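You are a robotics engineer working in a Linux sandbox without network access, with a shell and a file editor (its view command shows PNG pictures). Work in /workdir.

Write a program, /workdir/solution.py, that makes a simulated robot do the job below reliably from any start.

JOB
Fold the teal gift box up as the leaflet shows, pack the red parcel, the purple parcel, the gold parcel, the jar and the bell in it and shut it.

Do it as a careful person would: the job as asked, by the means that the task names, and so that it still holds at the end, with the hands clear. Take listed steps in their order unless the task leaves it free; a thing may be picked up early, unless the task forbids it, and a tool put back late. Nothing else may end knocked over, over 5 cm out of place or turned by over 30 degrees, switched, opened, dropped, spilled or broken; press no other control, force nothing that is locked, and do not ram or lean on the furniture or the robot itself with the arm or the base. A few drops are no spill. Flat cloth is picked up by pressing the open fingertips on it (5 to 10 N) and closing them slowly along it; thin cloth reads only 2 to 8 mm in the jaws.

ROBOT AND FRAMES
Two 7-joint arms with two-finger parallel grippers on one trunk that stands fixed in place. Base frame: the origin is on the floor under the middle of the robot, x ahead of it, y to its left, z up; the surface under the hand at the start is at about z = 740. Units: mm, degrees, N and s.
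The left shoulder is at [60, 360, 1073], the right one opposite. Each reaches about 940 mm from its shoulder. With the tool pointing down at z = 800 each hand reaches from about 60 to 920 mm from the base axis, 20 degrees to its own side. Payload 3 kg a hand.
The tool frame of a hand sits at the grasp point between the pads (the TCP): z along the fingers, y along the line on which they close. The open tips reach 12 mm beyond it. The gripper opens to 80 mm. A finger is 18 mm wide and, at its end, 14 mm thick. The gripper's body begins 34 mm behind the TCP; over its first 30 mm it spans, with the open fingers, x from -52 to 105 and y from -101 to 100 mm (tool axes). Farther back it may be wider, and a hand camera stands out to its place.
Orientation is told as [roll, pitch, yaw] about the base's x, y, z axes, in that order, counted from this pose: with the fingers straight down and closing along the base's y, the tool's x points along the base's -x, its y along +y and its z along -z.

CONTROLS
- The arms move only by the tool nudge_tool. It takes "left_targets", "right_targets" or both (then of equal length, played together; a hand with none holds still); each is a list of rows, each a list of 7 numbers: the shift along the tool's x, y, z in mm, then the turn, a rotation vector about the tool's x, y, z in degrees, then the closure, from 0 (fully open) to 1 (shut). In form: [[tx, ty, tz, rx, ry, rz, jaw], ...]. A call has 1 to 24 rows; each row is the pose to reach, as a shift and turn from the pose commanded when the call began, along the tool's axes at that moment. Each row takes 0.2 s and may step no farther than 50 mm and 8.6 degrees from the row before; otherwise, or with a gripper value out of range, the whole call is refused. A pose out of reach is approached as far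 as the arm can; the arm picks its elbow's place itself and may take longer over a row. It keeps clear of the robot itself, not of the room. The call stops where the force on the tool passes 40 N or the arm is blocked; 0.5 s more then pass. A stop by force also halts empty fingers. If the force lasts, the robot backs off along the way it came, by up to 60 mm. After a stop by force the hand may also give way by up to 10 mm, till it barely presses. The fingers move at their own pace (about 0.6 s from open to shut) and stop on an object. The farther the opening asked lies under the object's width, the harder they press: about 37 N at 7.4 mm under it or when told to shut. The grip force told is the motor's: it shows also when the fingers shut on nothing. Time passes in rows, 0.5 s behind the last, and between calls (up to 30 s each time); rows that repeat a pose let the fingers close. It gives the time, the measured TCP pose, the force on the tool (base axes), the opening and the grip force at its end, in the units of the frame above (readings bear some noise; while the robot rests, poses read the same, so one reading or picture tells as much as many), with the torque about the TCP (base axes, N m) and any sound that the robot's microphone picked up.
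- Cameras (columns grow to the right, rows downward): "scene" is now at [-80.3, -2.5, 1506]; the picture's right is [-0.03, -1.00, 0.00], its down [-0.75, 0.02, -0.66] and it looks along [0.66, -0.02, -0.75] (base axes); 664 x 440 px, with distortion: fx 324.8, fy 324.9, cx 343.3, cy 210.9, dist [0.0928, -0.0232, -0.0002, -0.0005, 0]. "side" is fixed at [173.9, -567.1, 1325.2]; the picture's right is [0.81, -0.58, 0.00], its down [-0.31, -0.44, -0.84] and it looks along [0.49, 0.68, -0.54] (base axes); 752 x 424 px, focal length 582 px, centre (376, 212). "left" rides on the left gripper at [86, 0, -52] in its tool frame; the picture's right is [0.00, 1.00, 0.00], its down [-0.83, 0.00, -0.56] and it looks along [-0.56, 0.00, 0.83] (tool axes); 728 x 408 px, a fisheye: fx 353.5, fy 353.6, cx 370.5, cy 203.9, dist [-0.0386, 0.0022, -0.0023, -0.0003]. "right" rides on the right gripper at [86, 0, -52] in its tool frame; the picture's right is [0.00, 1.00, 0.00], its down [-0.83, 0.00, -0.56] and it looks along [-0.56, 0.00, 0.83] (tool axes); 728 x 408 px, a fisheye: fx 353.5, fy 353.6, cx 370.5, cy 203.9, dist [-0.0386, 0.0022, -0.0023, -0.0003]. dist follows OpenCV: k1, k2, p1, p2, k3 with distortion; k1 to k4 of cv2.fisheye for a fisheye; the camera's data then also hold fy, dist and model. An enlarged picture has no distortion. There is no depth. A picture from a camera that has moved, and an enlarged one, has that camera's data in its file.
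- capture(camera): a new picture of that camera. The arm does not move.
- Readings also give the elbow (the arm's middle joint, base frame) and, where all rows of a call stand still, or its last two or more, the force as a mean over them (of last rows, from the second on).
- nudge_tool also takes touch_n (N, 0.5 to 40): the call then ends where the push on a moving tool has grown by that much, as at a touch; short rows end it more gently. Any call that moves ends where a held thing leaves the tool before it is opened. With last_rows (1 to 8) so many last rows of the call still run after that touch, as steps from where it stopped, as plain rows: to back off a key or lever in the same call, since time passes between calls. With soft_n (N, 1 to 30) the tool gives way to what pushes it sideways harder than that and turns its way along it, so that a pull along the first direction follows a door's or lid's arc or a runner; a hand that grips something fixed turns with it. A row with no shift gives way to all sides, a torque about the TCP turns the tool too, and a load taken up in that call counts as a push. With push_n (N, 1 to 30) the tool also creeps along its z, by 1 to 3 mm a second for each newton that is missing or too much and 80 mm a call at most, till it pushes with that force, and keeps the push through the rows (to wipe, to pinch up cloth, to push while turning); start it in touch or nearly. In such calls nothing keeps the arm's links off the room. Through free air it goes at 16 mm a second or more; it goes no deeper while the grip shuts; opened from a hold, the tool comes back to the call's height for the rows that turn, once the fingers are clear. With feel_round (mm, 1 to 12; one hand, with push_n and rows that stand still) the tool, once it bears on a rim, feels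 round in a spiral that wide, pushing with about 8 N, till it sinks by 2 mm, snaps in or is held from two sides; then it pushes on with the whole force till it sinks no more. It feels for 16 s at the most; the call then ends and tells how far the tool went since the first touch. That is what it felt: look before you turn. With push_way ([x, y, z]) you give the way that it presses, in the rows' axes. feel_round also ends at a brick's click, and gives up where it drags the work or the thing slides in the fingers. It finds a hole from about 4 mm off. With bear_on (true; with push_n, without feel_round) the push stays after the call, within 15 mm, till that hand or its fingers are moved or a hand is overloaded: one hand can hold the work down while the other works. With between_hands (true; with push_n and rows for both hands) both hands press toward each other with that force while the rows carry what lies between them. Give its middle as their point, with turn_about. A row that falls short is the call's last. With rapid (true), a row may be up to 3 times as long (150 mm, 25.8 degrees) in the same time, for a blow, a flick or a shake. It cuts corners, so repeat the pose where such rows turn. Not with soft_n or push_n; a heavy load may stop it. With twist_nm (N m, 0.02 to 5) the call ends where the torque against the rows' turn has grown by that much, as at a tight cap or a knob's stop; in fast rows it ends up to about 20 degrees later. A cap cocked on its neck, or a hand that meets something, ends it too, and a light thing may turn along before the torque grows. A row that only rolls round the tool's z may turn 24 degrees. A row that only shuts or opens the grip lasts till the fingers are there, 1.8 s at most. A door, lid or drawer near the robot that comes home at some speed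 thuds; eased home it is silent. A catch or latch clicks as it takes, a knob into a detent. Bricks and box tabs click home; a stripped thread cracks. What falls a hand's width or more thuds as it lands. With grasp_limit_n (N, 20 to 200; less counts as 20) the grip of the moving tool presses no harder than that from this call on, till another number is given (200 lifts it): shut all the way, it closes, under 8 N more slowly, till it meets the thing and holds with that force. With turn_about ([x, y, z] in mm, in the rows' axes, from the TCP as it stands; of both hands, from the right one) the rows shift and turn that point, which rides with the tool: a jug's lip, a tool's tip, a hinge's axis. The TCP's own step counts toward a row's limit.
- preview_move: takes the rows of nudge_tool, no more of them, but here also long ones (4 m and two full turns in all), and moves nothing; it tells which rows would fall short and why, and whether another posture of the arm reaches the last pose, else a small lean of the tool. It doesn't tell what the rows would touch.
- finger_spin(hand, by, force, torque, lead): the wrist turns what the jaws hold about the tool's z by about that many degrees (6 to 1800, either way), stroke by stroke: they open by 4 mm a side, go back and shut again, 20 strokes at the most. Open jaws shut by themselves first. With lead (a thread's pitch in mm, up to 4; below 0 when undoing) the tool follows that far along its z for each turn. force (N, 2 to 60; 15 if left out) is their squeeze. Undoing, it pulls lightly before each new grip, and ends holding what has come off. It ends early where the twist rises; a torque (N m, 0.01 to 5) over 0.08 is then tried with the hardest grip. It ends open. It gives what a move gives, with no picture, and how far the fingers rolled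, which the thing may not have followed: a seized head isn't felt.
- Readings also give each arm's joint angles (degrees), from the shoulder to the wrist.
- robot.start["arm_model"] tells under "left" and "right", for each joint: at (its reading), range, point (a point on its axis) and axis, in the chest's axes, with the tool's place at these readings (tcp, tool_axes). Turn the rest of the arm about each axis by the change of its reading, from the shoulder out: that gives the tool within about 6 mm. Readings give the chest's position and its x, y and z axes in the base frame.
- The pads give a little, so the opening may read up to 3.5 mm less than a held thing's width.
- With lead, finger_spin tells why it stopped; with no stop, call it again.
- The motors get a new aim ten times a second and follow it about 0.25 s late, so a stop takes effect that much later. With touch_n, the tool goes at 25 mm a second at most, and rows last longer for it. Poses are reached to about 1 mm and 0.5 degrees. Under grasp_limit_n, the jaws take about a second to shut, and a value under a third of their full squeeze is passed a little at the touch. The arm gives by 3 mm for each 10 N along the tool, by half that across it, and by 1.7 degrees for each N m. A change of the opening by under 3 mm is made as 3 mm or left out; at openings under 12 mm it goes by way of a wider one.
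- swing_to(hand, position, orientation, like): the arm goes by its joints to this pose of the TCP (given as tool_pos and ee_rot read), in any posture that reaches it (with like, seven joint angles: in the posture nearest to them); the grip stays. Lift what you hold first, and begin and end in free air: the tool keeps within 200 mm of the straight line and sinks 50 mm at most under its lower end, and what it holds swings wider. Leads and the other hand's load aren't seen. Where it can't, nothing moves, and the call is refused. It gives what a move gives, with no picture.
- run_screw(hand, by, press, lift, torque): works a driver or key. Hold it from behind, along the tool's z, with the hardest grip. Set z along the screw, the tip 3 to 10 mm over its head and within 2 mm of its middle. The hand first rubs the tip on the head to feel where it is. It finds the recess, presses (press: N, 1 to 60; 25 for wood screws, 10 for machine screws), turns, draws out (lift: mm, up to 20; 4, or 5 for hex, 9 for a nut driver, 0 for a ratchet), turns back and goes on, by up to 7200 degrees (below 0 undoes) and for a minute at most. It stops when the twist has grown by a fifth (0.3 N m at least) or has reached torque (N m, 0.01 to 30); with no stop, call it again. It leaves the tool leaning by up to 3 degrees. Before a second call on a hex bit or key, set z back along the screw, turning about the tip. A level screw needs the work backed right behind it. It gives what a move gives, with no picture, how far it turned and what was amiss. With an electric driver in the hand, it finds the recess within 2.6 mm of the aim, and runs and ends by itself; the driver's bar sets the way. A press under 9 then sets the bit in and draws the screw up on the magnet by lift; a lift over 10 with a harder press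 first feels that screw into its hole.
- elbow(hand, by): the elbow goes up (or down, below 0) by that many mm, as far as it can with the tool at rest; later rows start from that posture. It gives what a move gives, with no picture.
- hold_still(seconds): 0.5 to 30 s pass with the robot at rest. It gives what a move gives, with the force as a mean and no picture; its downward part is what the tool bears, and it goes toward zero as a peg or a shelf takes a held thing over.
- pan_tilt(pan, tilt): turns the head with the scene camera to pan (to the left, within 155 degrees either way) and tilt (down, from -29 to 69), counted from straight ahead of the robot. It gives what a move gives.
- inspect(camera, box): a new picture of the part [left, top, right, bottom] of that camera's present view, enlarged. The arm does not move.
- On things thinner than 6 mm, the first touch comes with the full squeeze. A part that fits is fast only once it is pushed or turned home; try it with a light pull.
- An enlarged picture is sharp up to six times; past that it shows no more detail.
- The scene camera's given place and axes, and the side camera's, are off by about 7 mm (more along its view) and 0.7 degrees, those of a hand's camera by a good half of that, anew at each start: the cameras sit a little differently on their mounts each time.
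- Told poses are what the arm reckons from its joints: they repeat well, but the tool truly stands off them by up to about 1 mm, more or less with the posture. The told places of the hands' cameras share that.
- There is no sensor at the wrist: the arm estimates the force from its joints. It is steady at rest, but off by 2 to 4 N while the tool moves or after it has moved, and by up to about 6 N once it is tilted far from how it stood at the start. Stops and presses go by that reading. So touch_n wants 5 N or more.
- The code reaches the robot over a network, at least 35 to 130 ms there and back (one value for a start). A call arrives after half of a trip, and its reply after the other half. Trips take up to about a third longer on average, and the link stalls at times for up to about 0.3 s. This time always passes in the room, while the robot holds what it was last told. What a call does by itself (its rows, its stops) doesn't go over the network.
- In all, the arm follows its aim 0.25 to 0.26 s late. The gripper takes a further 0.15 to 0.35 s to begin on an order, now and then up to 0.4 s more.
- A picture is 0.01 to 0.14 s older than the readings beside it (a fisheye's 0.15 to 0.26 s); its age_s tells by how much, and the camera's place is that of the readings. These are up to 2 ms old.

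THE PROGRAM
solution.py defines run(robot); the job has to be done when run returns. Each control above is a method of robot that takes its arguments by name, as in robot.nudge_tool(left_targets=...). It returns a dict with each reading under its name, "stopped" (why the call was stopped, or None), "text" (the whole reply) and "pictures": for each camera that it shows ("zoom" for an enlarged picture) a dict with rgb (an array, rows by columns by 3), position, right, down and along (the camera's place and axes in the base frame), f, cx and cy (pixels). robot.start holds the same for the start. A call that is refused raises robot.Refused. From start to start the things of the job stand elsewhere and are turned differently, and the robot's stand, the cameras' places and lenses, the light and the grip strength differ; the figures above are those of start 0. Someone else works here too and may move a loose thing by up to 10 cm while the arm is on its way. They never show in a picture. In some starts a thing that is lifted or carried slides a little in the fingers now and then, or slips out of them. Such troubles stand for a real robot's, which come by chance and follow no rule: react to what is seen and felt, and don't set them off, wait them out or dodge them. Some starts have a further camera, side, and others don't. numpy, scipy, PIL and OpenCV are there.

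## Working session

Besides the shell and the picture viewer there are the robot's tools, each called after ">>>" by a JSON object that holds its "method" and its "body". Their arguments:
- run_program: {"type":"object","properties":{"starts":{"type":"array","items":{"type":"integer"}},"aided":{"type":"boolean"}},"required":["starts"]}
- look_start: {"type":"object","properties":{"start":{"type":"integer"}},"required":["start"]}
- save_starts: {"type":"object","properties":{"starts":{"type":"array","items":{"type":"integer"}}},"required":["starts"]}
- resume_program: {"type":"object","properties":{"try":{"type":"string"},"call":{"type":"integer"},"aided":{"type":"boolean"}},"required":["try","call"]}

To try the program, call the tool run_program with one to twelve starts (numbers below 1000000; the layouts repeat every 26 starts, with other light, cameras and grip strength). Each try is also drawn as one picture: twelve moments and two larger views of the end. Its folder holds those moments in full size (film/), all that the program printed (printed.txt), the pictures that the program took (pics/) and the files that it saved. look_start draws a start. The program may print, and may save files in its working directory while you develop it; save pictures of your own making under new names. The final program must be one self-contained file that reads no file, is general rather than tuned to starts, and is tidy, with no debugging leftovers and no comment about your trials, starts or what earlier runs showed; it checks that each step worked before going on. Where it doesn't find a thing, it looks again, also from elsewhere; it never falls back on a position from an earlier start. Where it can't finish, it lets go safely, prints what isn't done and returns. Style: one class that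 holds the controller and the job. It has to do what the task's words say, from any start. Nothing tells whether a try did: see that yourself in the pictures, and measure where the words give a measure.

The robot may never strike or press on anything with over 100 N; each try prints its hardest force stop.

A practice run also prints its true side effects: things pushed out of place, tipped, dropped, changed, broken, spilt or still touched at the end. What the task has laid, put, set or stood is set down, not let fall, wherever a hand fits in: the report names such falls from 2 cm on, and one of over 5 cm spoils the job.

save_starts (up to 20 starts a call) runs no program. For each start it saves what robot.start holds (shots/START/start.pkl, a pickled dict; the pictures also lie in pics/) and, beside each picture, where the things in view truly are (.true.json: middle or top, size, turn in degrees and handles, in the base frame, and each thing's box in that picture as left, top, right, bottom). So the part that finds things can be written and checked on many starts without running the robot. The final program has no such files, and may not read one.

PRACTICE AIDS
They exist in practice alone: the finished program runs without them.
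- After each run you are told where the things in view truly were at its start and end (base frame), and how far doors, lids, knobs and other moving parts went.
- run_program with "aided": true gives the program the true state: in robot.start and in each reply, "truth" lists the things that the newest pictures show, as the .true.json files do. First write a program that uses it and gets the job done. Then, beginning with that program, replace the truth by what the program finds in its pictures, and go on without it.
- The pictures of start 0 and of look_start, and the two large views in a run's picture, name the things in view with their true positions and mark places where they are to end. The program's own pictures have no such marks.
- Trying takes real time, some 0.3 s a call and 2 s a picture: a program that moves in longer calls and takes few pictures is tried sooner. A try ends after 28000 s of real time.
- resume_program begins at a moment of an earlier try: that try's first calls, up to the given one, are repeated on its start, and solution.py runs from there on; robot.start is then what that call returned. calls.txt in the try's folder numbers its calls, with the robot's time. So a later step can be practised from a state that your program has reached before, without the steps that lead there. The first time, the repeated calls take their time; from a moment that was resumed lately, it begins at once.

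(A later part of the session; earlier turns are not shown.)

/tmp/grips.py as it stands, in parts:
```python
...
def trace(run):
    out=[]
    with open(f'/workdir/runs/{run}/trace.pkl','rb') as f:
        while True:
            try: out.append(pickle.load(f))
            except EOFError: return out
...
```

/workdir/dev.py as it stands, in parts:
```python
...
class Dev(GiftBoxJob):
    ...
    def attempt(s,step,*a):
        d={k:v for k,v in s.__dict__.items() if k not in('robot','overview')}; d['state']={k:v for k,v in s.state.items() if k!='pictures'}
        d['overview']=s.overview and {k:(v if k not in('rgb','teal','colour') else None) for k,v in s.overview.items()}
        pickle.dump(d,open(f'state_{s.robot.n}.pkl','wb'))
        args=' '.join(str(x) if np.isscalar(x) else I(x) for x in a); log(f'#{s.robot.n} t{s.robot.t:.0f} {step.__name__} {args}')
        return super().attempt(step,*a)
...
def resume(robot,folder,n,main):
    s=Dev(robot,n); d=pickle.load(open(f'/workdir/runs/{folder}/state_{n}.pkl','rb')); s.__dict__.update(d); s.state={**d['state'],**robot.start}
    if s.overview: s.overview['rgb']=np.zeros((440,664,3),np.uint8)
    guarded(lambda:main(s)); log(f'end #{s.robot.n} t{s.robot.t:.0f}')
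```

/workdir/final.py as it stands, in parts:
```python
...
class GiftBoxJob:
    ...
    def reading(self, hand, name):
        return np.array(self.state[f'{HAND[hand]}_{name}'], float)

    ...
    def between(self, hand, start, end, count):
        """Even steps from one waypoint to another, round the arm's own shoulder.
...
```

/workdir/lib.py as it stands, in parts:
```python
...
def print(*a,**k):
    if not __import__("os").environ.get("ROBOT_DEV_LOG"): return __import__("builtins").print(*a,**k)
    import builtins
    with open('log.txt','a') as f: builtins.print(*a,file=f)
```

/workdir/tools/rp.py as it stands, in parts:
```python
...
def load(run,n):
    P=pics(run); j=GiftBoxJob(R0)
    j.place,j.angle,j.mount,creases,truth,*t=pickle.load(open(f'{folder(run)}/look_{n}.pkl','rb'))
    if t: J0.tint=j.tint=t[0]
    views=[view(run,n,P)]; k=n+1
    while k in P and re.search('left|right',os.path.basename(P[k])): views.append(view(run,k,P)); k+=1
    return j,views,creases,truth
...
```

```bash
cd /workdir; cat src/g_sides.py src/z_run.py; cat q; cat dev.py
```

```text
    # ------------------------------------------------------------------ the sides

    def rock(self, hand, side):
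        """Give a flat side its first bend: squeeze it from edge to base and tip the hand."""
        def pose(height, span, tip, opening=None):
            return self.at(vec(side * (SIDE_U - 10), 0, height),
                           turn(V, -side * tip) @ tool(90 * hand),
                           opening or span, -side * U, span / 2 + PAD)

        def tip_height(reach):
            position, axes, _ = self.measured(hand)
            return position[2] + TIP * axes[2, 2] + reach * abs(axes[2, 1]) - TABLE

        self.go(hand, pose(30, 51, -2))
        self.confirm()
        self.go(hand, *[pose(height, 51, -2) for height in (12, 7, 5, 3.5, 2, 0, -2)])
        touch = tip_height(51 / 2 + PAD)
        check(1 < touch < 6.5, 'the fingers do not rest on the blank')
        pressed = touch - 24 / np.clip(self.reading(hand, 'wrist_force')[2] / (touch + 2), 1.8, 3)
        self.go(hand, *[pose(touch + 0.3, span, -2, order)
                        for span, order in ((51, 51), (47.5, 44), (44, 44))])
        self.go(hand, pose(pressed, 44, -2), pose(pressed, 44, -2, 40.8), step=4)
        order = 40.8
        while self.squeeze(hand) < 14 and order > 35:
            order -= 3.2
            self.go(hand, pose(pressed, 44, -2, order))
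        check(self.squeeze(hand) > 7, "the side's edge is not between the fingers")
        self.floor[hand] = tip_height(-self.opening(hand) / 2)
        self.go(hand, pose(pressed, self.opening(hand) + 1, 31, order), swing=2.5)
        span, held = self.opening(hand), self.squeeze(hand) > 3
        self.wait(2)
        self.go(hand, pose(touch, span, 31, order), pose(touch + 2, span + 4, 31, 54),
                pose(touch + 2, 54, 31), pose(touch + 8, 54, 0))
        self.shift_box(-8 * side)
        check(held, "the side's edge has slipped off the finger")

    def prise(self, hand, side):
        """Pinch a slightly bent side by its edge and turn it up."""
        ahead = max(self.angle[SIDE[side]] - 17, 0)

        def pose(out, height, tip, span, opening, share=1.0, reach=0.5):
            bend = turn(V, -side * ahead * share)
            return self.at(side * SIDE_U * U + bend @ vec(side * out, 0, height),
                           bend @ turn(V, -side * tip) @ tool(90 * hand),
                           opening, side * U, span * reach)

        low = self.floor[hand] + 2.2
        self.go(hand, pose(58, low + 30, -10, 54, 54))
        self.confirm()
        self.go(hand, pose(58, low + 10, -10, 54, 54), pose(56, low + 5, -10, 44, 28),
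                *[pose(out, low + up, -10, 28, 28)
                  for out, up in ((54, 2), (51, 0.5), (47, 0), (43, 0), (40, 0))])
        self.go(hand, *[pose(40, low, -10, span, 0) for span in (26, 23, 22, 20)])
        self.go(hand, *[pose(out, low + up, tip, span, 0, 1 - up / 30) for out, up, tip, span in (
            (40, 4, -10, 16), (40, 9, -10, 13), (40, 15, -10, 10), (38, 21, -8, 8), (36, 26, -4, 6),
            (33, 30, 0, 6))], holding=True)
        check(self.opening(hand) > 1, 'the side has slipped out')
        tip = np.clip((self.opening(hand) - 2.6) * 11, 0, 40)
        self.go(hand, pose(18, 41, tip, 5, 0, 0), step=4, swing=4, holding=True)
        self.wait(1)
        self.go(hand, pose(16, 42, tip, 0, 64, 0), pose(20, 44, tip / 2, 0, 64, 0),
                pose(22, 46, 0, 0, 64, 0))
        self.shift_box(18 * side)
        self.angle[SIDE[side]] = 58

    def hover_side(self, hand, side):
        """Bring a hand over a side; tells the side's angle."""
        name = SIDE[side]
        self.hover({hand: self.at(vec(side * 135, 0, 105), tool(90 * hand), 54)},
                   {name: (0, max(self.angle[name] + 10, 72))}, SWIVEL)
        return self.angle[name]

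    def lift_side(self, side):
        """Bend a side up far enough to be held; the first one is bent where the blank lies."""
        self.settle(SIDING[side])
        hand = min((side, -side), key=lambda hand: beyond(
            self.stretch(hand, side * vec(10, SIDE_U), 0, self.place), 350, 785).max())
        rocked = False
        for _ in range(6):
            angle = self.hover_side(hand, side)
            if angle > 38:
                return
            if angle > (9 if rocked else 17):
                rocked = False
                self.attempt(self.prise, hand, side)
            else:
                rocked = self.attempt(self.rock, hand, side)
        check(False, f'the {SIDE[side]} does not come up')

    def at_hold(self, hand, u, v, height, opening):
        """The holding hand: leant aside, or only set aside if its shoulder is near."""
        room = np.interp(self.stretch(hand, u, v, self.place), (375, 400), (0, 1))
        return self.at(vec(u + 8 * hand * (1 - room), v, height), tool(90 + 90 * hand, -10 * room),
                       opening, hand * U, 8)

    def hold_down(self, hand, u, v, opening=50, depth=7):
        """Press the blank on the table with both fingertips."""
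        def pose(height):
            return self.at_hold(hand, u, v, height, opening)

        self.go(hand, pose(100), pose(55))
        self.confirm()
        self.go(hand, *map(pose, (25, 9, 5, 3, 3 - depth / 2, 3 - depth)))
        sunk = self.measured(hand)[0][2] - self.aim[hand][0][2]
        check(3 < sunk < 14, 'the hand does not rest on the base')
        self.confirm()

    def sideways(self, side, v):
        """Tool axes for work on a side, leant where it is near the shoulder or far from it."""
        inner, outer = self.stretch(side, side * vec(105, 204), v, self.place)
        lean = np.interp(min(inner, outer), (240, 315), (-30, 0))
        return turn(U, lean + np.interp(inner, (775, 835), (0, 15))) @ tool(90)

    def push_side(self, side, v, top, dwell):
        """Push a raised side over with the back of the shut fingers, so that it stays upright."""
        def pose(angle, out=0):
            bite = 2 + max(angle - 135, 0) / 10 - out
            length = SIDE_HEIGHT - 9 * (angle >= 90)
            across = length * cos(angle) + 1.5 * sin(angle) - bite * sin(max(angle, 90))
            height = 1.5 + length * sin(angle) - 1.5 * cos(angle) + bite * cos(max(angle, 90))
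            point = vec(side * (SIDE_U + across), v + 60 * axes[1, 2], height - 9 * (angle < 90))
            return self.at(point, axes, 0, -side * U, 13 if angle < 90 else 10)

        axes = self.sideways(side, -100)
        start, end = min(self.angle[SIDE[side]], 84), min(top, 136)
        self.go(side, raised(pose(start, 16), 70), pose(start, 16), pose(start, 5),
                *map(pose, np.linspace(start, end, int(end - start) // 8 + 2)))
        if top > 141:
            self.go(side, *map(pose, np.linspace(141, top, 4)))
        self.wait(dwell)
        self.go(side, *[pose(angle) for angle in (140, 120, 102) if angle < top], pose(92, 3),
                pose(90, 14), raised(pose(90, 14), 70))
        self.angle[SIDE[side]] = 90

    def fold_ear(self, side, end, top=160):
        """Sweep an ear round with one finger and squeeze it against the side with the other."""
        def pose(angle, opening, out=0, wall=87):
            outward = vec(side * sin(wall), 0, -cos(wall))
            along = end * V * cos(angle) - outward * sin(angle)
            normal = outward * cos(angle) + end * V * sin(angle)
            length = 43 if angle < 90 else 34 + max(angle - 120, 0) / 8
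            root = side * (SIDE_U + 32 * cos(wall) + 10 * (angle < 90)), end * (EAR_V + 9), 0
            u, v, _ = root + length * along + (1.5 + out) * normal
            return self.at(vec(u, v, 24), self.sideways(side, end * 123),
                           opening, -side * U, opening / 2)

        self.go(side, raised(pose(-60, 56, 9), 70), pose(-60, 56, 9),
                *[pose(angle, 56) for angle in (*range(-48, 13, 12), *range(25, 116, 15))])
        self.go(side, pose(125, 42, wall=88), pose(135, 42, wall=88), pose(145, 28, wall=89),
                pose(top - 5, 28, wall=90), pose(top, 3.2 - 38 * sin(top) / cos(top), wall=90))
        self.wait(1.5)
        self.go(side, pose(145, 40, wall=88), pose(130, 56), pose(115, 56), pose(100, 56, 2),
                pose(91, 56, 8), raised(pose(91, 56, 8), 60))
        self.angle[f'{HAND[side]} {END[end]} ear'] = 89

    def fold_side(self, side):
        """Stand one side up and turn its ears in, while the other hand holds the blank down."""
        wall = SIDE[side]
        ears = {end: f'{HAND[side]} {END[end]} ear' for end in (-side, side)}

        def hover():
            creases = {wall: (25, 100)}
            if self.angle[wall] > 70:
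                creases.update(dict.fromkeys(ears.values(), (-60, 100)))
            self.hover({side: self.at(vec(side * 175, 10, 120), self.sideways(side, 10), 0),
                        -side: self.at_hold(-side, -side * 76, back + 10, 110, 50)},
                       creases, SWIVEL)

        if self.angle[wall] < 38:
            self.lift_side(side)
        self.settle(SIDING[side])
        back = np.interp(self.stretch(-side, -side * 62, 16, self.place), (345, 395), (45, 0))
        hover()
        check(self.angle[wall] > 36, f'the {wall} lies too flat')
        self.hold_down(-side, -side * 62, back + 16)
        if self.angle[wall] < 86 and all(self.angle[ear] < 45 for ear in ears.values()):
            self.push_side(side, back - 20, 158, 8)
        for end, ear in ears.items():
            if self.angle[ear] < 83:
                self.fold_ear(side, end)
        self.push_side(side, back - 20, 102, 0.5)
        self.rise(-side, 110)
        hover()
        check(self.angle[wall] > 82 and all(self.angle[ear] > 82 for ear in ears.values()),
              f'the {wall} or one of its ears has sprung back')

    # ------------------------------------------------------------------ the job

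    def prepare(self):
        self.calibrate()
        self.survey()

    def run(self):
        steps = [('find the blank', 4, self.prepare),
                 ('raise the left side', 3, self.lift_side, -1),
                 ('raise the right side', 3, self.lift_side, 1),
                 ('fold the right side and its ears', 4, self.fold_side, 1),
                 ('fold the left side and its ears', 4, self.fold_side, -1),
                 ('fold and lock the front wall', 4, self.fold_front),
                 ('fold the back wall, flap and wings', 4, self.fold_lid),
                 ('pack the presents', 12, self.pack_presents),
                 ('shut the box', 6, self.shut)]
        while steps and any(self.attempt(*steps[0][2:]) for _ in range(steps[0][1])):
            steps.pop(0)
        self.attempt(self.park, *HAND)
        print('Not done: ' + '; '.join(step[0] for step in steps) if steps else 'Done.')


def run(robot):
    GiftBoxJob(robot).run()
#!/bin/bash
# logs of all starts of the last run: ./q [width] [grep pattern]
n=$(ls /workdir/runs | tail -1 | cut -d_ -f1); date +%T
for d in /workdir/runs/${n}_*; do echo "== $(basename $d)"; grep -E "${2:-.}" $d/log.txt 2>/dev/null | sed 's/  */ /g; s/\.0\([],]\)/\1/g' | cut -c1-${1:-220}; tail -3 $d/printed.txt | cut -c1-200; done
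"""Dev wrapper round final.py: logs (log.txt = steps, full.txt = calls), state pickles for resuming."""
import sys, pickle, inspect, time, traceback, re, os
sys.path.insert(0,'/workdir')
import final
from final import *
np.set_printoptions(precision=0,suppress=True,linewidth=250)
def w(f,*a):
    with open(f,'a') as h: print(*a,file=h)
def log(*a): w('log.txt',*a); w('full.txt',*a)
SKIP={'nudge','move','go','wait','rise','take','views','call','<lambda>','<genexpr>','<listcomp>','attempt','insist','both','pressed','sweep','run','main','resume','start'}
def where():
    f=sys._getframe(2); out=[]
    while f and len(out)<1:
        if f.f_code.co_filename.endswith('final.py') and f.f_code.co_name not in SKIP: out.append(f'{f.f_code.co_name}:{f.f_lineno}')
        f=f.f_back
    return out[0] if out else '-'
SHORT={'right side':'RS','left side':'LS','right front ear':'RF','right back ear':'RB','left front ear':'LF','left back ear':'LB','front wall':'FW','wall top':'WT','inner wall':'IW','back wall':'BW','lid':'LID','right lid wing':'RW','left lid wing':'LW','lid flap':'FL','right wing':'RW','left wing':'LW','flap':'FL'}
def I(a): return '('+' '.join(f'{x:.0f}' for x in a)+')'
class Proxy:
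    def __init__(s,robot,n=0):
        s.r=robot; s.n=n; s.start=robot.start; s.Refused=robot.Refused; s.truth={}; s.t=robot.start.get('time_s',0); s.job=None; s.note(robot.start); s.fresh=[]
    def note(s,r):
        s.fresh=[]
        for t in r.get('truth') or []:
            k=t['name'].replace('teal gift box ',''); s.truth[k]=t; s.fresh.append(k)
        s.t=r.get('time_s',s.t)
    def __getattr__(s,name):
        def call(**k):
            s.n+=1; tag=where()
            try: r=getattr(s.r,name)(**k)
            except s.Refused as e: log(f'#{s.n} {tag} REFUSED {e}'); raise
            s.note(r)
            with open('trace.pkl','ab') as f: pickle.dump((s.n,tag,name,k,{a:b for a,b in r.items() if a not in('pictures',)}),f)
            if 'left_tool_pos' in r and name not in('capture','inspect'):
                o=f'#{s.n} t{s.t:.0f} {tag}'
                for h in('left','right'):
                    if k.get(h+'_targets') or k.get('hand')==h or name=='hold_still':
                        p=np.array(r[h+'_tool_pos']); j=s.job; q=(p-vec(*j.place[:2],740))@turn(Z,j.place[2])
                        o+=f" {h[0].upper()}{I(q)} F{I(np.array(r[h+'_wrist_force'])@turn(Z,j.place[2]))} w{r[h+'_gripper_width']:.1f} g{r[h+'_grip_force']:.0f} q{I(r[h+'_joint angles'])}"
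                m=re.search(r'heard[^\n]*',r['text']); o+=' '+m.group() if m else ''
                o+=' '+s.angles()
                w('full.txt',o)
                m=re.search(r'[^\n.;]*short by[^\n]*',r['text'])
                if r['stopped'] or m: log(f"  #{s.n} {tag} STOP {(r['stopped'] or m.group())[:140]}")
            return r
        return call
    def angles(s): return ' '.join(f"{SHORT[k]}{s.truth[k]['now']:.0f}" for k in s.fresh if k in SHORT and 'now' in s.truth[k])
class Dev(GiftBoxJob):
    def __init__(s,robot,n=0):
        p=Proxy(robot,n); p.job=s; p.start={'arm_model':{'left':0,'right':0},**p.start}; super().__init__(p)
    def err(s):
        b=s.robot.truth.get('teal gift box')
        if not b: return ''
        d=(s.place[:2]-b['centre'][:2])@turn(Z,s.place[2])[:2,:2]
        return f"err({d[0]:.1f} {d[1]:.1f} {(s.place[2]-b['yaw']+180)%360-180:.1f})"
    def match_box(s,views,creases):
        t=time.process_time(); share=super().match_box(views,creases); s.share=share; s.cpu=time.process_time()-t
        return share
    def look(s,creases=None):
        before=s.place; n=s.robot.n+1
        w('looks.txt',n); pickle.dump((s.place,s.angle,s.mount,creases,dict(s.robot.truth),s.tint),open(f'look_{n}.pkl','wb'))
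        try: return super().look(creases)
        finally:
            T={SHORT[k]:t['now'] for k,t in s.robot.truth.items() if k in SHORT and 'now' in t}
            log(f"  #{n} {'conf' if sys._getframe(1).f_code.co_name=='confirm' else 'look'} {I(s.place)} d{I((s.place-before)@turn(Z,s.place[2]))} sh{s.share:.2f} {s.err()} "+' '.join(f"{SHORT[k]}{s.angle[k]:.0f}/{T.get(SHORT[k],np.nan):.0f}" for k in creases or {}))
    def take(s,camera,points=None):
        v=super().take(camera,points); pickle.dump({k:x for k,x in v.items() if k not in('rgb','teal','colour')},open(f'view_{s.robot.n}.pkl','wb')); w('views.txt',s.robot.n); return v
    def see_present(s,name,view,region):
        off=super().see_present(name,view,region); t=s.robot.truth.get(name); place=s.things[name][0] if off<1e9 else None
        w('full.txt',f'  #{s.robot.n} see {name} {view["camera"]} off{off:.0f}',f"{I(place)} err {I(place[:2]-t['centre'][:2])} {(place[2]-t.get('yaw',0)+90)%180-90:.0f}" if t and place is not None else ''); return off
    def lid_is_shut(s):
        r=super().lid_is_shut(); T={SHORT[k]:t['now'] for k,t in s.robot.truth.items() if k in SHORT and 'now' in t}
        log(f"  #{s.robot.n} shut? {r} BW{s.angle['back wall']:.0f}/{T.get('BW',np.nan):.0f} LID{s.angle['lid']:.0f}/{T.get('LID',np.nan):.0f} FL/{T.get('FL',np.nan):.0f}"); return r
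    def best_place(s,zone,**a):
        p=super().best_place(zone,**a); log(f'  {"stay" if p is s.place else "place"} {I(p)} margin {99-max(c.max() for c in s.crowding(zone,[p],99).values()):.0f} edge {s.edge:.0f}'); return p
    def attempt(s,step,*a):
        d={k:v for k,v in s.__dict__.items() if k not in('robot','overview')}; d['state']={k:v for k,v in s.state.items() if k!='pictures'}
        d['overview']=s.overview and {k:(v if k not in('rgb','teal','colour') else None) for k,v in s.overview.items()}
        pickle.dump(d,open(f'state_{s.robot.n}.pkl','wb'))
        args=' '.join(str(x) if np.isscalar(x) else I(x) for x in a); log(f'#{s.robot.n} t{s.robot.t:.0f} {step.__name__} {args}')
        return super().attempt(step,*a)
final.print=lambda *a:log('!!',*a)
def guarded(f):
    try: f()
    except Exception: log(traceback.format_exc()[-900:]); print('EXCEPTION',traceback.format_exc()[-300:])
def start(robot,main=None):
    s=Dev(robot); guarded(lambda:main(s) if main else s.run()); log(f'end #{s.robot.n} t{s.robot.t:.0f}')
def resume(robot,folder,n,main):
    s=Dev(robot,n); d=pickle.load(open(f'/workdir/runs/{folder}/state_{n}.pkl','rb')); s.__dict__.update(d); s.state={**d['state'],**robot.start}
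    if s.overview: s.overview['rgb']=np.zeros((440,664,3),np.uint8)
    guarded(lambda:main(s)); log(f'end #{s.robot.n} t{s.robot.t:.0f}')
```

```bash
cd /workdir; ls runs | tail -12; for d in runs/111_start39 runs/111_start65; do echo $d; grep -E 'prop_front|raise_front|roll_front' $d/full.txt | cut -c1-230 | head -24; done; echo; grep -E 'raise_front|roll_front' runs/108_start2000/full.txt | cut -c1-230 | head -14
```

```text
106_start2000
106_start21
106_start7
106_start8
107_start13
108_start13
108_start2000
108_start21
109_start13
110_start13
111_start39
111_start65
runs/111_start39
#405 t700 prop_front:1097 L(-91 70 72) F(-0 0 1) w40.0 g0 q(-63 20 68 161 -58 22 -29) LB89 LS92 BW0 RF88 LW1 LF91 LID0 IW1 WT1
#409 t703 prop_front:1099 L(-92 70 26) F(0 1 1) w2.6 g40 q(-45 28 47 155 -76 21 -16) LB90 LS92 BW0 LW1 LF91 RF88 LID0 IW1 WT1
#410 t704 prop_front:1101 L(-92 77 28) F(0 -1 2) w2.6 g40 q(-51 34 55 152 -55 33 -35) LB89 LS92 BW9 RF88 LW1 IW1 LF91 WT1 LID2
#411 t706 prop_front:1102 R(28 -117 45) F(2 -1 -2) w79.5 g0 q(20 39 52 135 -102 41 62) LB89 WT1 FW-1 IW1 LS92 RF88 BW10 LW1 LF91
#412 t711 prop_front:1103 L(-92 70 15) F(-3 -2 28) w80.0 g0 q(-40 30 43 154 -80 20 -12) LB89 WT7 IW6 FW17 LS92 RF88 BW0 LW1 LF91
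#413 t714 raise_front:1129 R(33 -38 98) F(1 -7 0) w80.0 g2 q(10 31 53 135 -93 32 47) LB89 IW5 WT8 LS92 FW91 BW0 RF90 RS92 LW1
#414 t716 raise_front:1130 R(29 -146 134) F(2 -2 -2) w79.5 g0 q(11 23 66 141 -83 37 52) LB89 LS92 IW1 BW0 WT1 LW1 FW44 LF91 RF88
#418 t720 roll_front:1152 R(33 -101 96) F(1 -5 -3) w36.8 g0 q(4 35 59 138 -78 26 37) LB89 IW6 WT7 LS92 FW91 BW0 RF90 LW1 LF91
#419 t722 roll_front:1157 R(33 -71 78) F(2 -3 6) w37.4 g0 q(12 34 52 135 -91 30 48) LB89 WT42 IW10 FW90 LS92 RF90 BW-0 LW1 RS92
  #419 roll_front:1157 STOP stopped in row 7 (right hand): the force on the tool passed its limit at 51 N (the readings are from after the stop); the commanded pose is 
#466 t796 roll_front:1152 R(33 -83 91) F(-0 -5 -1) w36.8 g0 q(4 38 59 137 -79 27 35) LB89 IW5 WT33 BW0 FW91 RF90 LS92 LID0 LW1
#467 t798 roll_front:1157 R(33 -62 48) F(2 -2 5) w37.4 g0 q(14 39 49 133 -99 32 51) WT94 IW10 LB89 FW91 BW0 RF98 LS92 RS92 LID0
#468 t799 roll_front:1161 R(33 -61 48) F(3 -2 9) w37.4 g0 q(13 40 49 133 -97 30 50) WT95 IW12 LB89 FW91 BW0 RF98 LS92 RS92 LID0
#469 t800 roll_front:1161 R(33 -62 48) F(2 -2 11) w37.7 g1 q(12 40 49 132 -96 30 49) WT95 IW14 FW91 LB89 BW0 RF98 LS92 RS92 LID0
#470 t801 roll_front:1161 R(32 -61 46) F(2 -1 13) w37.7 g1 q(11 42 49 132 -93 28 45) WT93 IW23 FW91 LB89 BW0 RF97 LS92 RS92 LID0
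#471 t802 roll_front:1164 R(33 -61 51) F(0 -3 0) w38.0 g3 q(14 39 49 133 -98 32 51) WT88 IW14 LB89 FW90 BW0 RF90 LS92 RS92 LID0
#472 t804 roll_front:1161 R(32 -61 41) F(1 -0 8) w37.7 g1 q(10 43 49 132 -90 26 41) WT99 IW25 FW90 LB89 BW0 RF90 LS92 RS92 LID0
#473 t804 roll_front:1161 R(33 -60 36) F(-0 2 5) w37.7 g2 q(9 45 49 131 -86 25 37) IW32 WT99 FW90 LB89 BW0 RF90 LS92 RS92 LID0
#474 t805 roll_front:1161 R(33 -60 34) F(1 1 4) w37.7 g1 q(7 47 50 131 -83 24 33) IW37 WT99 FW90 LB89 BW0 RF90 LS92 RS92 LID0
runs/111_start65
#276 t470 prop_front:1097 L(-91 71 72) F(1 1 2) w40.0 g0 q(-59 15 65 162 -50 18 -36) LB88 LS92 BW0 RF88 LW1 LF90 LID-0 IW0 WT0
#280 t473 prop_front:1099 L(-93 70 26) F(1 1 2) w2.6 g38 q(-38 24 40 156 -73 16 -18) LB90 LS92 BW0 LW1 LF90 RF88 LID-0 IW0 WT0
#281 t475 prop_front:1101 L(-92 76 28) F(-0 0 3) w2.6 g38 q(-48 30 52 153 -50 30 -39) LB90 LS92 BW9 RF88 LW1 IW0 WT0 LF90 LID2
#282 t477 prop_front:1102 R(29 -117 45) F(0 1 -1) w79.9 g0 q(21 40 51 134 -102 41 62) LB90 WT0 FW0 IW0 LS92 RF88 BW9 LW1 LF90
#283 t481 prop_front:1103 L(-92 70 15) F(1 -1 30) w79.5 g0 q(-34 26 36 155 -77 16 -15) LB88 WT7 IW6 FW17 LS92 RF88 BW0 LW1 LF90
#284 t484 raise_front:1129 R(33 -37 98) F(2 -4 -0) w79.9 g0 q(11 32 53 134 -93 33 46) LB88 IW5 WT6 LS92 FW91 BW0 RF90 RS92 LW1
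#285 t486 raise_front:1130 R(29 -146 134) F(1 1 -2) w79.9 g0 q(13 24 65 140 -83 37 52) LB88 LS92 IW1 BW0 WT1 LW1 FW44 LF90 RF89
#289 t490 roll_front:1152 R(33 -101 96) F(-1 -3 -3) w36.3 g0 q(6 36 59 137 -77 27 36) LB88 IW5 WT6 LS92 FW91 BW0 RF90 LW1 LF90
#290 t491 roll_front:1157 R(32 -72 78) F(1 0 6) w36.6 g0 q(13 35 52 134 -92 31 48) LB88 IW10 WT39 FW91 LS92 RF95 BW0 RS92 LW1
  #290 roll_front:1157 STOP stopped in row 7 (right hand): the force on the tool passed its limit at 49 N (the readings are from after the stop); the commanded pose is 
#335 t564 roll_front:1152 R(33 -85 92) F(0 -3 -1) w37.4 g0 q(4 38 59 136 -79 28 35) LB88 IW4 WT30 BW0 FW91 RF90 LS92 LID0 LW2
#336 t566 roll_front:1157 R(32 -61 49) F(1 -1 3) w37.4 g0 q(15 40 49 132 -98 32 50) WT93 IW10 FW91 LB88 BW0 RF98 LS91 RS92 LID0
#337 t567 roll_front:1161 R(32 -61 47) F(1 -2 4) w37.7 g1 q(14 41 49 131 -96 31 48) WT96 IW10 FW91 LB88 BW0 RF98 LS92 RS92 LID0
#338 t568 roll_front:1161 R(32 -61 46) F(-0 0 9) w37.7 g2 q(13 41 49 131 -96 29 47) WT96 IW13 FW91 LB88 BW0 RF97 LS92 RS92 LID0
#339 t569 roll_front:1161 R(32 -61 45) F(-0 -0 11) w37.7 g1 q(12 42 49 131 -92 28 44) WT95 IW18 FW91 LB88 BW0 RF97 LS92 RS92 LID0
#340 t570 roll_front:1161 R(33 -61 41) F(0 1 5) w37.7 g1 q(11 44 49 130 -89 27 40) WT98 IW25 FW91 LB88 BW0 RF94 LS92 RS92 LID0
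#341 t570 roll_front:1161 R(32 -60 37) F(1 2 4) w37.7 g1 q(9 46 49 130 -86 26 37) IW31 WT99 FW91 LB88 BW0 RF94 LS92 RS92 LID0
#342 t571 roll_front:1161 R(33 -59 34) F(1 2 4) w37.7 g2 q(8 48 50 130 -83 25 32) IW35 WT99 FW91 LB88 BW0 RF93 LS92 RS92 LID0

#226 t335 raise_front:1089 R(29 -123 6) F(-0 -1 -2) w79.8 g0 q(31 51 30 106 -91 28 38) WT-0 IW-0 FW0 LB89 BW0 RF89 LS92 LID0 LF88
#227 t338 raise_front:1091 R(33 -37 98) F(0 -4 -0) w80.0 g1 q(22 44 35 104 -74 29 16) IW4 LB89 BW0 WT6 FW90 RF90 LS92 LID0 RS92
#228 t340 raise_front:1092 R(29 -146 135) F(0 -0 -2) w79.8 g0 q(25 34 40 116 -74 31 27) LB89 BW0 IW1 LS92 WT1 LID0 FW43 LW1 RB90
#233 t344 roll_front:1114 R(33 -100 96) F(-2 -4 -2) w36.5 g0 q(14 47 46 110 -56 31 3) LB89 BW0 IW4 WT5 FW90 RF90 LS92 LID0 LW1
#234 t346 roll_front:1118 R(32 -62 52) F(1 -4 8) w36.7 g0 q(23 49 34 104 -73 26 16) WT89 IW11 FW91 LB89 BW0 RF107 LS92 RS92 LID-0
#235 t347 roll_front:1122 R(32 -62 52) F(1 -6 11) w36.7 g0 q(22 50 35 104 -71 26 14) WT89 IW11 FW91 LB89 BW0 RF107 LS92 RS92 LID-0
#236 t348 roll_front:1122 R(32 -62 52) F(2 -3 18) w36.9 g1 q(20 50 36 104 -68 27 11) WT89 IW11 FW91 LB89 BW0 RF107 LS92 RS92 LID-0
#237 t349 roll_front:1125 R(33 -61 53) F(-1 -3 4) w36.7 g0 q(23 49 34 104 -73 26 16) WT89 IW8 FW91 LB89 BW0 RF101 LS92 RS92 LID-0
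#238 t350 roll_front:1122 R(32 -61 50) F(5 -5 19) w36.7 g0 q(19 52 38 103 -64 28 7) WT93 IW15 FW91 LB89 BW0 RF99 LS92 RS92 LID-0
#239 t352 roll_front:1125 R(33 -61 52) F(-1 -2 2) w36.7 g1 q(23 49 33 104 -72 26 15) WT90 IW8 FW90 LB89 BW0 RF90 LS92 RS92 LID-0
#240 t353 roll_front:1122 R(32 -61 44) F(-0 -1 10) w36.9 g0 q(17 54 40 103 -60 28 3) WT99 IW23 FW91 LB89 BW0 RF90 RS92 LS92 LID-0
#241 t353 roll_front:1122 R(33 -59 39) F(0 2 7) w37.0 g1 q(15 56 42 101 -57 30 -2) WT99 IW31 FW91 LB89 BW0 RF90 RS92 LS92 LID-0
#242 t354 roll_front:1122 R(33 -59 36) F(0 0 7) w36.9 g1 q(14 58 44 101 -54 32 -4) IW37 WT99 FW91 LB89 BW0 RF90 RS92 LS92 LID-0
```

```bash
cd /workdir; cat /tmp/txt.py; grep -E 'fold_ear|STOP' runs/111_start39/full.txt | cut -c1-230 | head -40
```

```text
import pickle,sys,re,numpy as np
f=open(f'/workdir/runs/{sys.argv[1]}/trace.pkl','rb'); L=[]
try:
    while 1: L.append(pickle.load(f))
except EOFError: pass
for n,tag,name,k,r in L:
    if str(n) in sys.argv[2:]:
        print(n,tag,[l[:700] for l in r['text'].split('\n') if 'short' in l or 'stopped' in l]); print({a:b for a,b in r.items() if 'elbow' in a or 'joint a' in a or 'tool_pos' in a})
#171 t290 fold_ear:1049 R(125 -103 37) F(1 0 0) w55.7 g0 q(46 17 17 155 -13 10 73) RF25 BW0 LB0 LS56 RS96 LID-0 WT1 FW-2 IW1
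  #171 fold_ear:1049 STOP stopped in row 18 (right hand): the force on the tool passed its limit at 40 N (the readings are from after the stop); the commanded pose is
#212 t359 fold_ear:1049 R(124 -99 38) F(2 -0 -1) w55.7 g0 q(12 25 42 152 -46 17 94) RF29 BW0 LB0 LS56 RS94 WT0 FW-1 LID0 IW1
  #212 fold_ear:1049 STOP stopped in row 17 (right hand): the force on the tool passed its limit at 47 N (the readings are from after the stop); the commanded pose is
#253 t431 fold_ear:1049 R(124 -100 39) F(1 -1 -0) w56.0 g0 q(20 22 36 153 -40 15 91) RF25 BW0 LS56 LB0 RS94 WT0 LID0 FW-2 IW1
  #253 fold_ear:1049 STOP stopped in row 17 (right hand): the force on the tool passed its limit at 49 N (the readings are from after the stop); the commanded pose is
#293 t497 fold_ear:1049 R(120 -66 36) F(1 -3 -2) w56.3 g0 q(17 24 35 150 -39 17 88) RF115 RS91 BW0 LB0 LS56 FW-0 WT1 LID-0 IW1
#294 t499 fold_ear:1051 R(116 -43 36) F(1 -2 -2) w17.4 g0 q(16 25 35 147 -38 18 85) RF158 RS86 BW0 LB0 LS56 FW-0 RB-42 LID-0 WT1
#295 t501 fold_ear:1053 L(-63 63 15) F(-7 5 24) w49.6 g0 q(-40 37 51 151 -83 28 -2) R(116 -43 36) F(2 -2 -2) w17.4 g1 q(16 25 35 147 -38 18 85) RF158 RS87 BW0 LB0 LS56 FW-0 RB-42 LID-0 WT1
#296 t503 fold_ear:1054 R(117 -88 96) F(1 -0 -1) w56.3 g0 q(-0 12 60 155 -19 22 77) BW0 RF88 LB0 LS56 RS85 LID-0 LW1 FW-0 WT1
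#297 t508 fold_ear:1049 R(120 67 36) F(1 0 -0) w56.3 g1 q(9 30 33 136 -44 24 80) RB121 RS90 BW0 LB0 LS56 RW0 RF88 LID-0 LW1
#298 t510 fold_ear:1051 R(115 44 36) F(2 0 -1) w17.1 g0 q(12 29 33 138 -44 22 83) RB161 RS87 BW0 LB0 LS56 RF88 LID-0 LW1 RW0
#299 t512 fold_ear:1053 L(-63 63 15) F(-6 5 24) w49.6 g0 q(-40 37 51 151 -83 28 -2) R(115 44 36) F(1 0 -1) w17.1 g1 q(12 29 33 138 -44 22 83) RB161 RS87 BW0 LB0 LS56 RF88 LID-0 LW1 RW0
#300 t514 fold_ear:1054 R(117 89 96) F(1 -2 -2) w56.0 g0 q(0 24 43 136 -33 30 70) BW0 RB90 LB0 LS56 RS84 RW0 LID-0 LW1 FW-0
#353 t606 fold_ear:1049 L(-119 67 37) F(-0 1 1) w56.0 g1 q(-57 30 53 153 -72 25 33) LB115 RB90 RS92 LS91 RF88 BW0 FW0 LW1 WT1
#354 t607 fold_ear:1051 L(-115 44 36) F(0 1 -0) w17.1 g0 q(-59 28 53 156 -76 23 35) LB159 LS88 RB90 RS92 RF88 BW0 FW0 LF-44 WT1
#355 t610 fold_ear:1053 L(-115 44 36) F(1 1 -1) w17.1 g0 q(-59 28 53 156 -76 23 35) R(55 16 17) F(7 -0 19) w49.9 g0 q(17 49 44 120 -75 31 56) LB159 LS88 RB90 RS92 RF88 BW0 FW0 LF-44 WT1
#356 t612 fold_ear:1054 L(-117 88 96) F(1 0 -0) w56.3 g0 q(-72 25 75 154 -54 30 21) RB90 RS92 LB89 RF88 BW0 LS85 FW0 LW1 WT1
#357 t617 fold_ear:1049 L(-119 -61 35) F(0 1 -1) w56.3 g0 q(-56 22 54 159 -46 48 14) LF127 LS92 RB90 RS92 RF88 BW0 FW0 LB89 WT1
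#358 t619 fold_ear:1051 L(-115 -38 35) F(-0 1 -1) w16.8 g1 q(-52 24 54 156 -45 50 15) LF162 LS88 RB90 RS92 RF88 BW0 LB89 FW0 WT1
#359 t621 fold_ear:1053 L(-115 -38 35) F(-0 1 -1) w16.8 g1 q(-52 24 54 156 -45 50 15) R(55 16 17) F(5 -0 19) w49.9 g0 q(17 49 44 120 -75 30 57) LF162 LS88 RB90 RS92 RF88 BW0 LB89 FW0 WT1
#360 t624 fold_ear:1054 L(-117 -83 94) F(2 2 -1) w55.7 g0 q(-56 -15 70 168 5 46 -25) RB90 RS92 LF91 RF88 BW0 LS86 FW0 WT1 LB89
  #419 roll_front:1157 STOP stopped in row 7 (right hand): the force on the tool passed its limit at 51 N (the readings are from after the stop); the commanded pose is 
```

```bash
cd /workdir; grep -E '#(4[01][0-9]|28[0-9]) ' runs/111_start39/log.txt | cut -c1-200 | tail -8; grep -E '#(27[0-9]|28[0-9]) ' runs/111_start65/log.txt | cut -c1-200; python - <<'E'
import pickle,numpy as np
f=open('/workdir/runs/111_start39/trace.pkl','rb'); L=[]
try:
    while 1: L.append(pickle.load(f))
except EOFError: pass
for n,tag,name,k,r in L:
    if n in (171,212,253,293): print(n,r['right_tool_pos'],r['right_ee_rot'],r['right_wrist_force'],r['text'][:600].replace('\n',' | ') if n==171 else '')
E
cat > solution.py <<'E'
import sys; sys.path.insert(0,'/workdir')
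from dev import *
class Slow:
    pass
def main(s):
    go=s.go
    def slow(hand,*w,**k):
        if sys._getframe(1).f_code.co_name=='roll_front' and len(w)==8 and s.angle['wall top']==30:
            for a,b in zip((s.aim[hand],)+w,w):
                for m in s.between(hand,a,b,2)[1:]:
                    go(hand,m)
                    if s.reading(1,'wrist_force')[2]>8: s.robot.capture(camera='right'); s.robot.capture(camera='left')
            raise SystemError
        go(hand,*w,**k)
    s.go=slow
    s.attempt(s.fold_front)
def run(robot): resume(robot,'109_start13',245,main)
E
```

```text
  #282 look (310 121 -90) d(1 -0 0) sh0.65 err(-0.2 0.5 0.3) RS94/95 RF12/7 RB-42/-42
  #286 conf (311 121 -90) d(0 0 0) sh0.64 err(-0.2 0.5 0.3) 
  #402 look (313 151 -90) d(-1 -0 -0) sh0.61 err(-1.4 0.6 -0.3) FW0/-0
  #406 conf (313 152 -90) d(-1 0 0) sh0.61 err(-2.0 0.6 -0.2) 
  #415 look (314 150 -90) d(1 1 -0) sh0.49 err(-1.5 0.7 -0.4) FW46/44
  #419 roll_front:1157 STOP stopped in row 7 (right hand): the force on the tool passed its limit at 51 N (the readings are from after the stop); the commanded pose is 
  #273 look (313 159 -90) d(-1 -0 0) sh0.71 err(-0.4 0.8 -0.0) FW1/0
  #277 conf (313 160 -90) d(-0 -0 0) sh0.68 err(-0.7 0.7 0.0) 
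  #286 look (314 158 -90) d(1 2 0) sh0.55 err(0.8 0.5 -0.0) FW45/44
171 [208.0, -0.8, 776.8] [0.0, 3.2, 2.4] [0.2, -0.7, 0.3] time_s: 290.0 | left_tool_pos: [376.6, 186.7, 756.2] | left_ee_rot: [-1.3, 0.2, -90.6] | left_wrist_force: [0.0, -0.4, 0.0] | left_moment: [-0.13, 0.01, -0.19] | left_gripper_width: 49.9 | left_grip_force: 0.2 | left_joint angles: [-40.9, 36.8, 52.2, 151.1, -79.3, 28.9, -7.0] | left_elbow: [276.8, 461.0, 1295.9] | right_tool_pos: [208.0, -0.8, 776.8] | right_ee_rot: [0.0, 3.2, 2.4] | right_wrist_force: [0.2, -0.7, 0.3] | right_moment: [0.03, 0.07, -0.08] | right_gripper_width: 55.7 | right_grip_force: 0.1 | right_joint angles: [45.5, 17.3, 17.4, 155.1, -13.0, 10.2, 72.6] | right_elbow: [161.0, -221.9, 1350.9] | right joints al
212 [212.4, -5.7, 777.7] [0.6, 4.9, 3.2] [-0.4, -2.2, -1.0] 
253 [210.7, -2.2, 778.8] [0.3, 3.8, 2.6] [-0.8, -0.9, -0.2] 
293 [245.1, 0.8, 776.0] [0.2, 4.0, 0.4] [-2.6, -0.8, -2.4] 
```

>>> {"method": "resume_program", "body": {"try": "109_start13", "call": 245, "aided": true}}

```text
start 13: the program ran to its end; ended at 413 s after 0 calls; force stops 0; side effects: none; picture: runs/112_start13/film.png
truly, at the start (base frame, mm): teal gift box middle [402.0, 179.0, 741.0], turned 19.0 degrees; red parcel middle [299.0, -54.0, 757.0], turned -152.0 degrees; teal gift box inside top [401.0, 180.0, 743.0], turned 19.0 degrees; purple parcel middle [625.0, -159.0, 757.0], turned -20.0 degrees; gold parcel middle [253.0, -198.0, 757.0], turned 94.0 degrees; jar middle [460.0, -80.0, 756.0], turned -15.0 degrees; bell middle [456.0, -173.0, 757.0], turned 2.0 degrees; wooden elephant middle [514.0, -452.0, 791.0], turned -86.0 degrees; red saddle middle [398.0, -345.0, 760.0], turned -5.0 degrees; wish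 box leaflet middle [716.0, 140.0, 873.0], turned -91.0 degrees; teal gift box right front ear middle [570.0, 132.0, 741.0], turned to -0.0 degrees (shut 90.0, open 0.0); teal gift box right side middle [538.0, 226.0, 741.0], turned to 0.0 degrees (shut 90.0, open 0.0); red wheel with axle middle [398.0, -470.0, 768.0], turned -69.0 degrees; teal gift box front wall middle [433.0, 87.0, 741.0], turned to -0.0 degrees (shut 90.0, open 0.0); teal gift box wall top middle [441.0, 63.0, 741.0], turned to -0.0 degrees (shut 90.0, open 0.0); teal gift box inner wall middle [450.0, 39.0, 741.0], turned to 0.0 degrees (shut 90.0, open 0.0)
truly, at the end (base frame, mm): teal gift box middle [304.0, 206.0, 741.0], turned -120.0 degrees; red parcel middle [747.0, -204.0, 757.0], turned -151.0 degrees; teal gift box inside top [305.0, 206.0, 743.0], turned -120.0 degrees; purple parcel middle [625.0, -159.0, 757.0], turned -20.0 degrees; gold parcel middle [253.0, -198.0, 757.0], turned 94.0 degrees; jar middle [508.0, -84.0, 757.0], turned -15.0 degrees; bell middle [456.0, -173.0, 757.0], turned 2.0 degrees; teal gift box right side middle [244.0, 100.0, 764.0], turned to 87.8 degrees (shut 90.0, open 0.0); teal gift box right back ear middle [318.0, 87.0, 765.0], turned to 88.5 degrees (shut 90.0, open 0.0); teal gift box left side middle [364.0, 311.0, 764.0], turned to 92.0 degrees (shut 90.0, open 0.0); teal gift box right front ear middle [196.0, 160.0, 765.0], turned to 88.6 degrees (shut 90.0, open 0.0); teal gift box left back ear middle [413.0, 254.0, 763.0], turned to 89.2 degrees (shut 90.0, open 0.0); teal gift box left front ear middle [288.0, 321.0, 763.0], turned to 90.7 degrees (shut 90.0, open 0.0); teal gift box back wall middle [388.0, 159.0, 742.0], turned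 to 0.0 degrees (shut 90.0, open 0.0); teal gift box front wall middle [220.0, 254.0, 742.0], turned to 0.6 degrees (shut 90.0, open 0.0); teal gift box wall top middle [197.0, 267.0, 742.0], turned to 0.0 degrees (shut 90.0, open 0.0)
truly, parts that move: teal gift box right front ear turns from 90 (shut) to 0 (open) degrees: -0 at the start, -0 to 88.6 on the way, 88.6 at the end; teal gift box right side turns from 90 (shut) to 0 (open) degrees: 0 at the start, 0 to 87.8 on the way, 87.8 at the end; teal gift box front wall turns from 90 (shut) to 0 (open) degrees: -0 at the start, -0 to 0.6 on the way, 0.6 at the end; teal gift box wall top turns from 90 (shut) to 0 (open) degrees: -0 at the start, -0 to -0 on the way, 0 at the end; teal gift box inner wall turns from 90 (shut) to 0 (open) degrees: 0 at the start, 0 to 0 on the way, 0 at the end; teal gift box right back ear turns from 90 (shut) to 0 (open) degrees: 88.5 at the start, 88.5 to 88.5 on the way, 88.5 at the end; teal gift box left side turns from 90 (shut) to 0 (open) degrees: 92 at the start, 92 to 92 on the way, 92 at the end; teal gift box left back ear turns from 90 (shut) to 0 (open) degrees: 89.2 at the start, 89.2 to 89.2 on the way, 89.2 at the end
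EXCEPTION ution.py", line 16, in main
    s.attempt(s.fold_front)
    ~~~~~~~~~^^^^^^^^^^^^^^
  File "/workdir/dev.py", line 79, in attempt
    pickle.dump(d,open(f'state_{s.robot.n}.pkl','wb'))
    ~~~~~~~~~~~^^^^^^^^^^^^^^^^^^^^^^^^^^^^^^^^^^^^^^^
AttributeError: Can't get local object 'main.<locals>.slow'
```

```bash
cd /workdir; python - <<'E'
import pickle,numpy as np
f=open('/workdir/runs/111_start39/trace.pkl','rb'); L=[]
try:
    while 1: L.append(pickle.load(f))
except EOFError: pass
for n,tag,name,k,r in L:
    if n in (171,212,253): print(n,r['text'][560:1500].replace('\n',' | '))
    if n in (171,293): print(np.round(k['right_targets'],0)[:, :6].astype(int).tolist())
    if n in (170,292): print(n,tag,r['right_tool_pos'],r['right_ee_rot'])
E
grep -E '^  #(1[5-9][0-9]|2[0-9][0-9]) |^#|!!|place' runs/111_start39/log.txt | sed -n 1,200p | grep -n -E 'fold_side|look|conf|!!' | sed -n 20,60p | cut -c1-170
cat > solution.py <<'E'
import sys; sys.path.insert(0,'/workdir')
from dev import *
go=Dev.go
def slow(s,hand,*w,**k):
    if sys._getframe(1).f_code.co_name=='roll_front' and len(w)==8 and s.angle['wall top']==30:
        for a,b in zip((s.aim[hand],)+w,w):
            for m in s.between(hand,a,b,2)[1:]:
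                go(s,hand,m)
                if s.reading(1,'wrist_force')[2]>8: s.robot.capture(camera='right'); s.robot.capture(camera='left')
        raise SystemError
    go(s,hand,*w,**k)
Dev.go=slow
def main(s):
    s.attempt(s.fold_front)
def run(robot): resume(robot,'109_start13',245,main)
E
```

```text
170 push_side:1033 [335.9, -22.6, 858.7] [0.0, -0.1, -0.5]
171  [161.0, -221.9, 1350.9] | right joints allow a turn about the tool's z of: [100.0, -320.0] | chest position: [0.4, 0.1, 1072.9] | chest axes: [[1.0, 0.0, -0.0003], [0.0, 1.0, -0.0002], [0.0003, 0.0002, 1.0]] | head pan, tilt: [-4.2, 55.1] | stops so far: 1, the hardest at 40 N | stopped in row 18 (right hand): the force on the tool passed its limit at 40 N (the readings are from after the stop); the commanded pose is now the measured one
[[29, -15, 3, 0, 1, 0], [58, -29, 7, 0, 1, 0], [88, -44, 10, 0, 2, 0], [117, -59, 13, 0, 3, 0], [117, -59, 48, 0, 3, 0], [117, -59, 83, 0, 3, 0], [132, -49, 83, 0, 3, 0], [138, -43, 83, 0, 3, 0], [143, -35, 83, 0, 3, 0], [146, -27, 83, 0, 3, 0], [147, -18, 83, 0, 3, 0], [147, -9, 83, 0, 3, 0], [144, 1, 83, 0, 3, 0], [138, 10, 83, 0, 3, 0], [130, 18, 83, 0, 3, 0], [121, 24, 83, 0, 3, 0], [110, 26, 83, 0, 3, 0], [100, 28, 83, 0, 3, 0], [91, 25, 83, 0, 3, 0]]
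212 ow: [232.2, -268.0, 1334.9] | right joints allow a turn about the tool's z of: [100.0, -320.0] | chest position: [0.3, -0.2, 1072.9] | chest axes: [[1.0, 0.0, -0.0002], [0.0, 1.0, 0.0001], [0.0002, -0.0001, 1.0]] | head pan, tilt: [-4.2, 55.1] | stops so far: 2, the hardest at 47 N | stopped in row 17 (right hand): the force on the tool passed its limit at 47 N (the readings are from after the stop); the commanded pose is now the measured one
253 ow: [211.1, -253.0, 1342.0] | right joints allow a turn about the tool's z of: [100.0, -320.0] | chest position: [-0.3, -0.4, 1072.9] | chest axes: [[1.0, 0.0, 0.0003], [0.0, 1.0, 0.0003], [-0.0003, -0.0003, 1.0]] | head pan, tilt: [-4.2, 55.1] | stops so far: 3, the hardest at 49 N | stopped in row 17 (right hand): the force on the tool passed its limit at 49 N (the readings are from after the stop); the commanded pose is now the measured one
35:  #236 look (311 123 -90) d(-3 -1 0) sh0.68 err(-0.6 0.7 0.0) LS54/56
36:  #242 look (310 122 -90) d(0 -0 0) sh0.65 err(-0.3 0.5 0.1) RS94/95 RF11/7 RB-43/-42
37:  #246 conf (310 122 -90) d(-0 0 -0) sh0.66 err(-0.3 0.5 0.0) 
38:  #250 conf (311 122 -90) d(0 0 -0) sh0.61 err(-0.0 0.8 -0.2) 
40:!! fold_side: stopped in row 17 (right hand): the force on the tool passed its limit at 49 N (the readings are from after the stop); the commanded pose is now the meas
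41:#255 t436 fold_side 1
42:  #259 look (328 148 -92) d(-26 17 -2) sh0.74 err(0.4 0.5 0.0) LS52/56
44:  #263 look (329 148 -92) d(-0 0 0) sh0.54 err(0.1 0.6 0.1) RS92/94
45:  #266 conf (328 148 -92) d(0 -0 0) sh0.52 err(0.1 0.5 0.1) 
46:  #276 look (311 122 -90) d(-2 -1 0) sh0.68 err(-0.8 0.8 0.2) LS54/56
47:  #282 look (310 121 -90) d(1 -0 0) sh0.65 err(-0.2 0.5 0.3) RS94/95 RF12/7 RB-42/-42
48:  #286 conf (311 121 -90) d(0 0 0) sh0.64 err(-0.2 0.5 0.3) 
49:  #290 conf (311 121 -90) d(0 0 -0) sh0.60 err(0.1 0.7 0.0) 
50:#310 t525 fold_side -1
54:!! fold_front: stopped in row 7 (right hand): the force on the tool passed its limit at 51 N (the readings are from after the stop); the commanded pose is now the meas
63:!! Done.Traceback (most recent call last):
  File "<stdin>", line 9, in <module>
KeyError: 'right_tool_pos'
```

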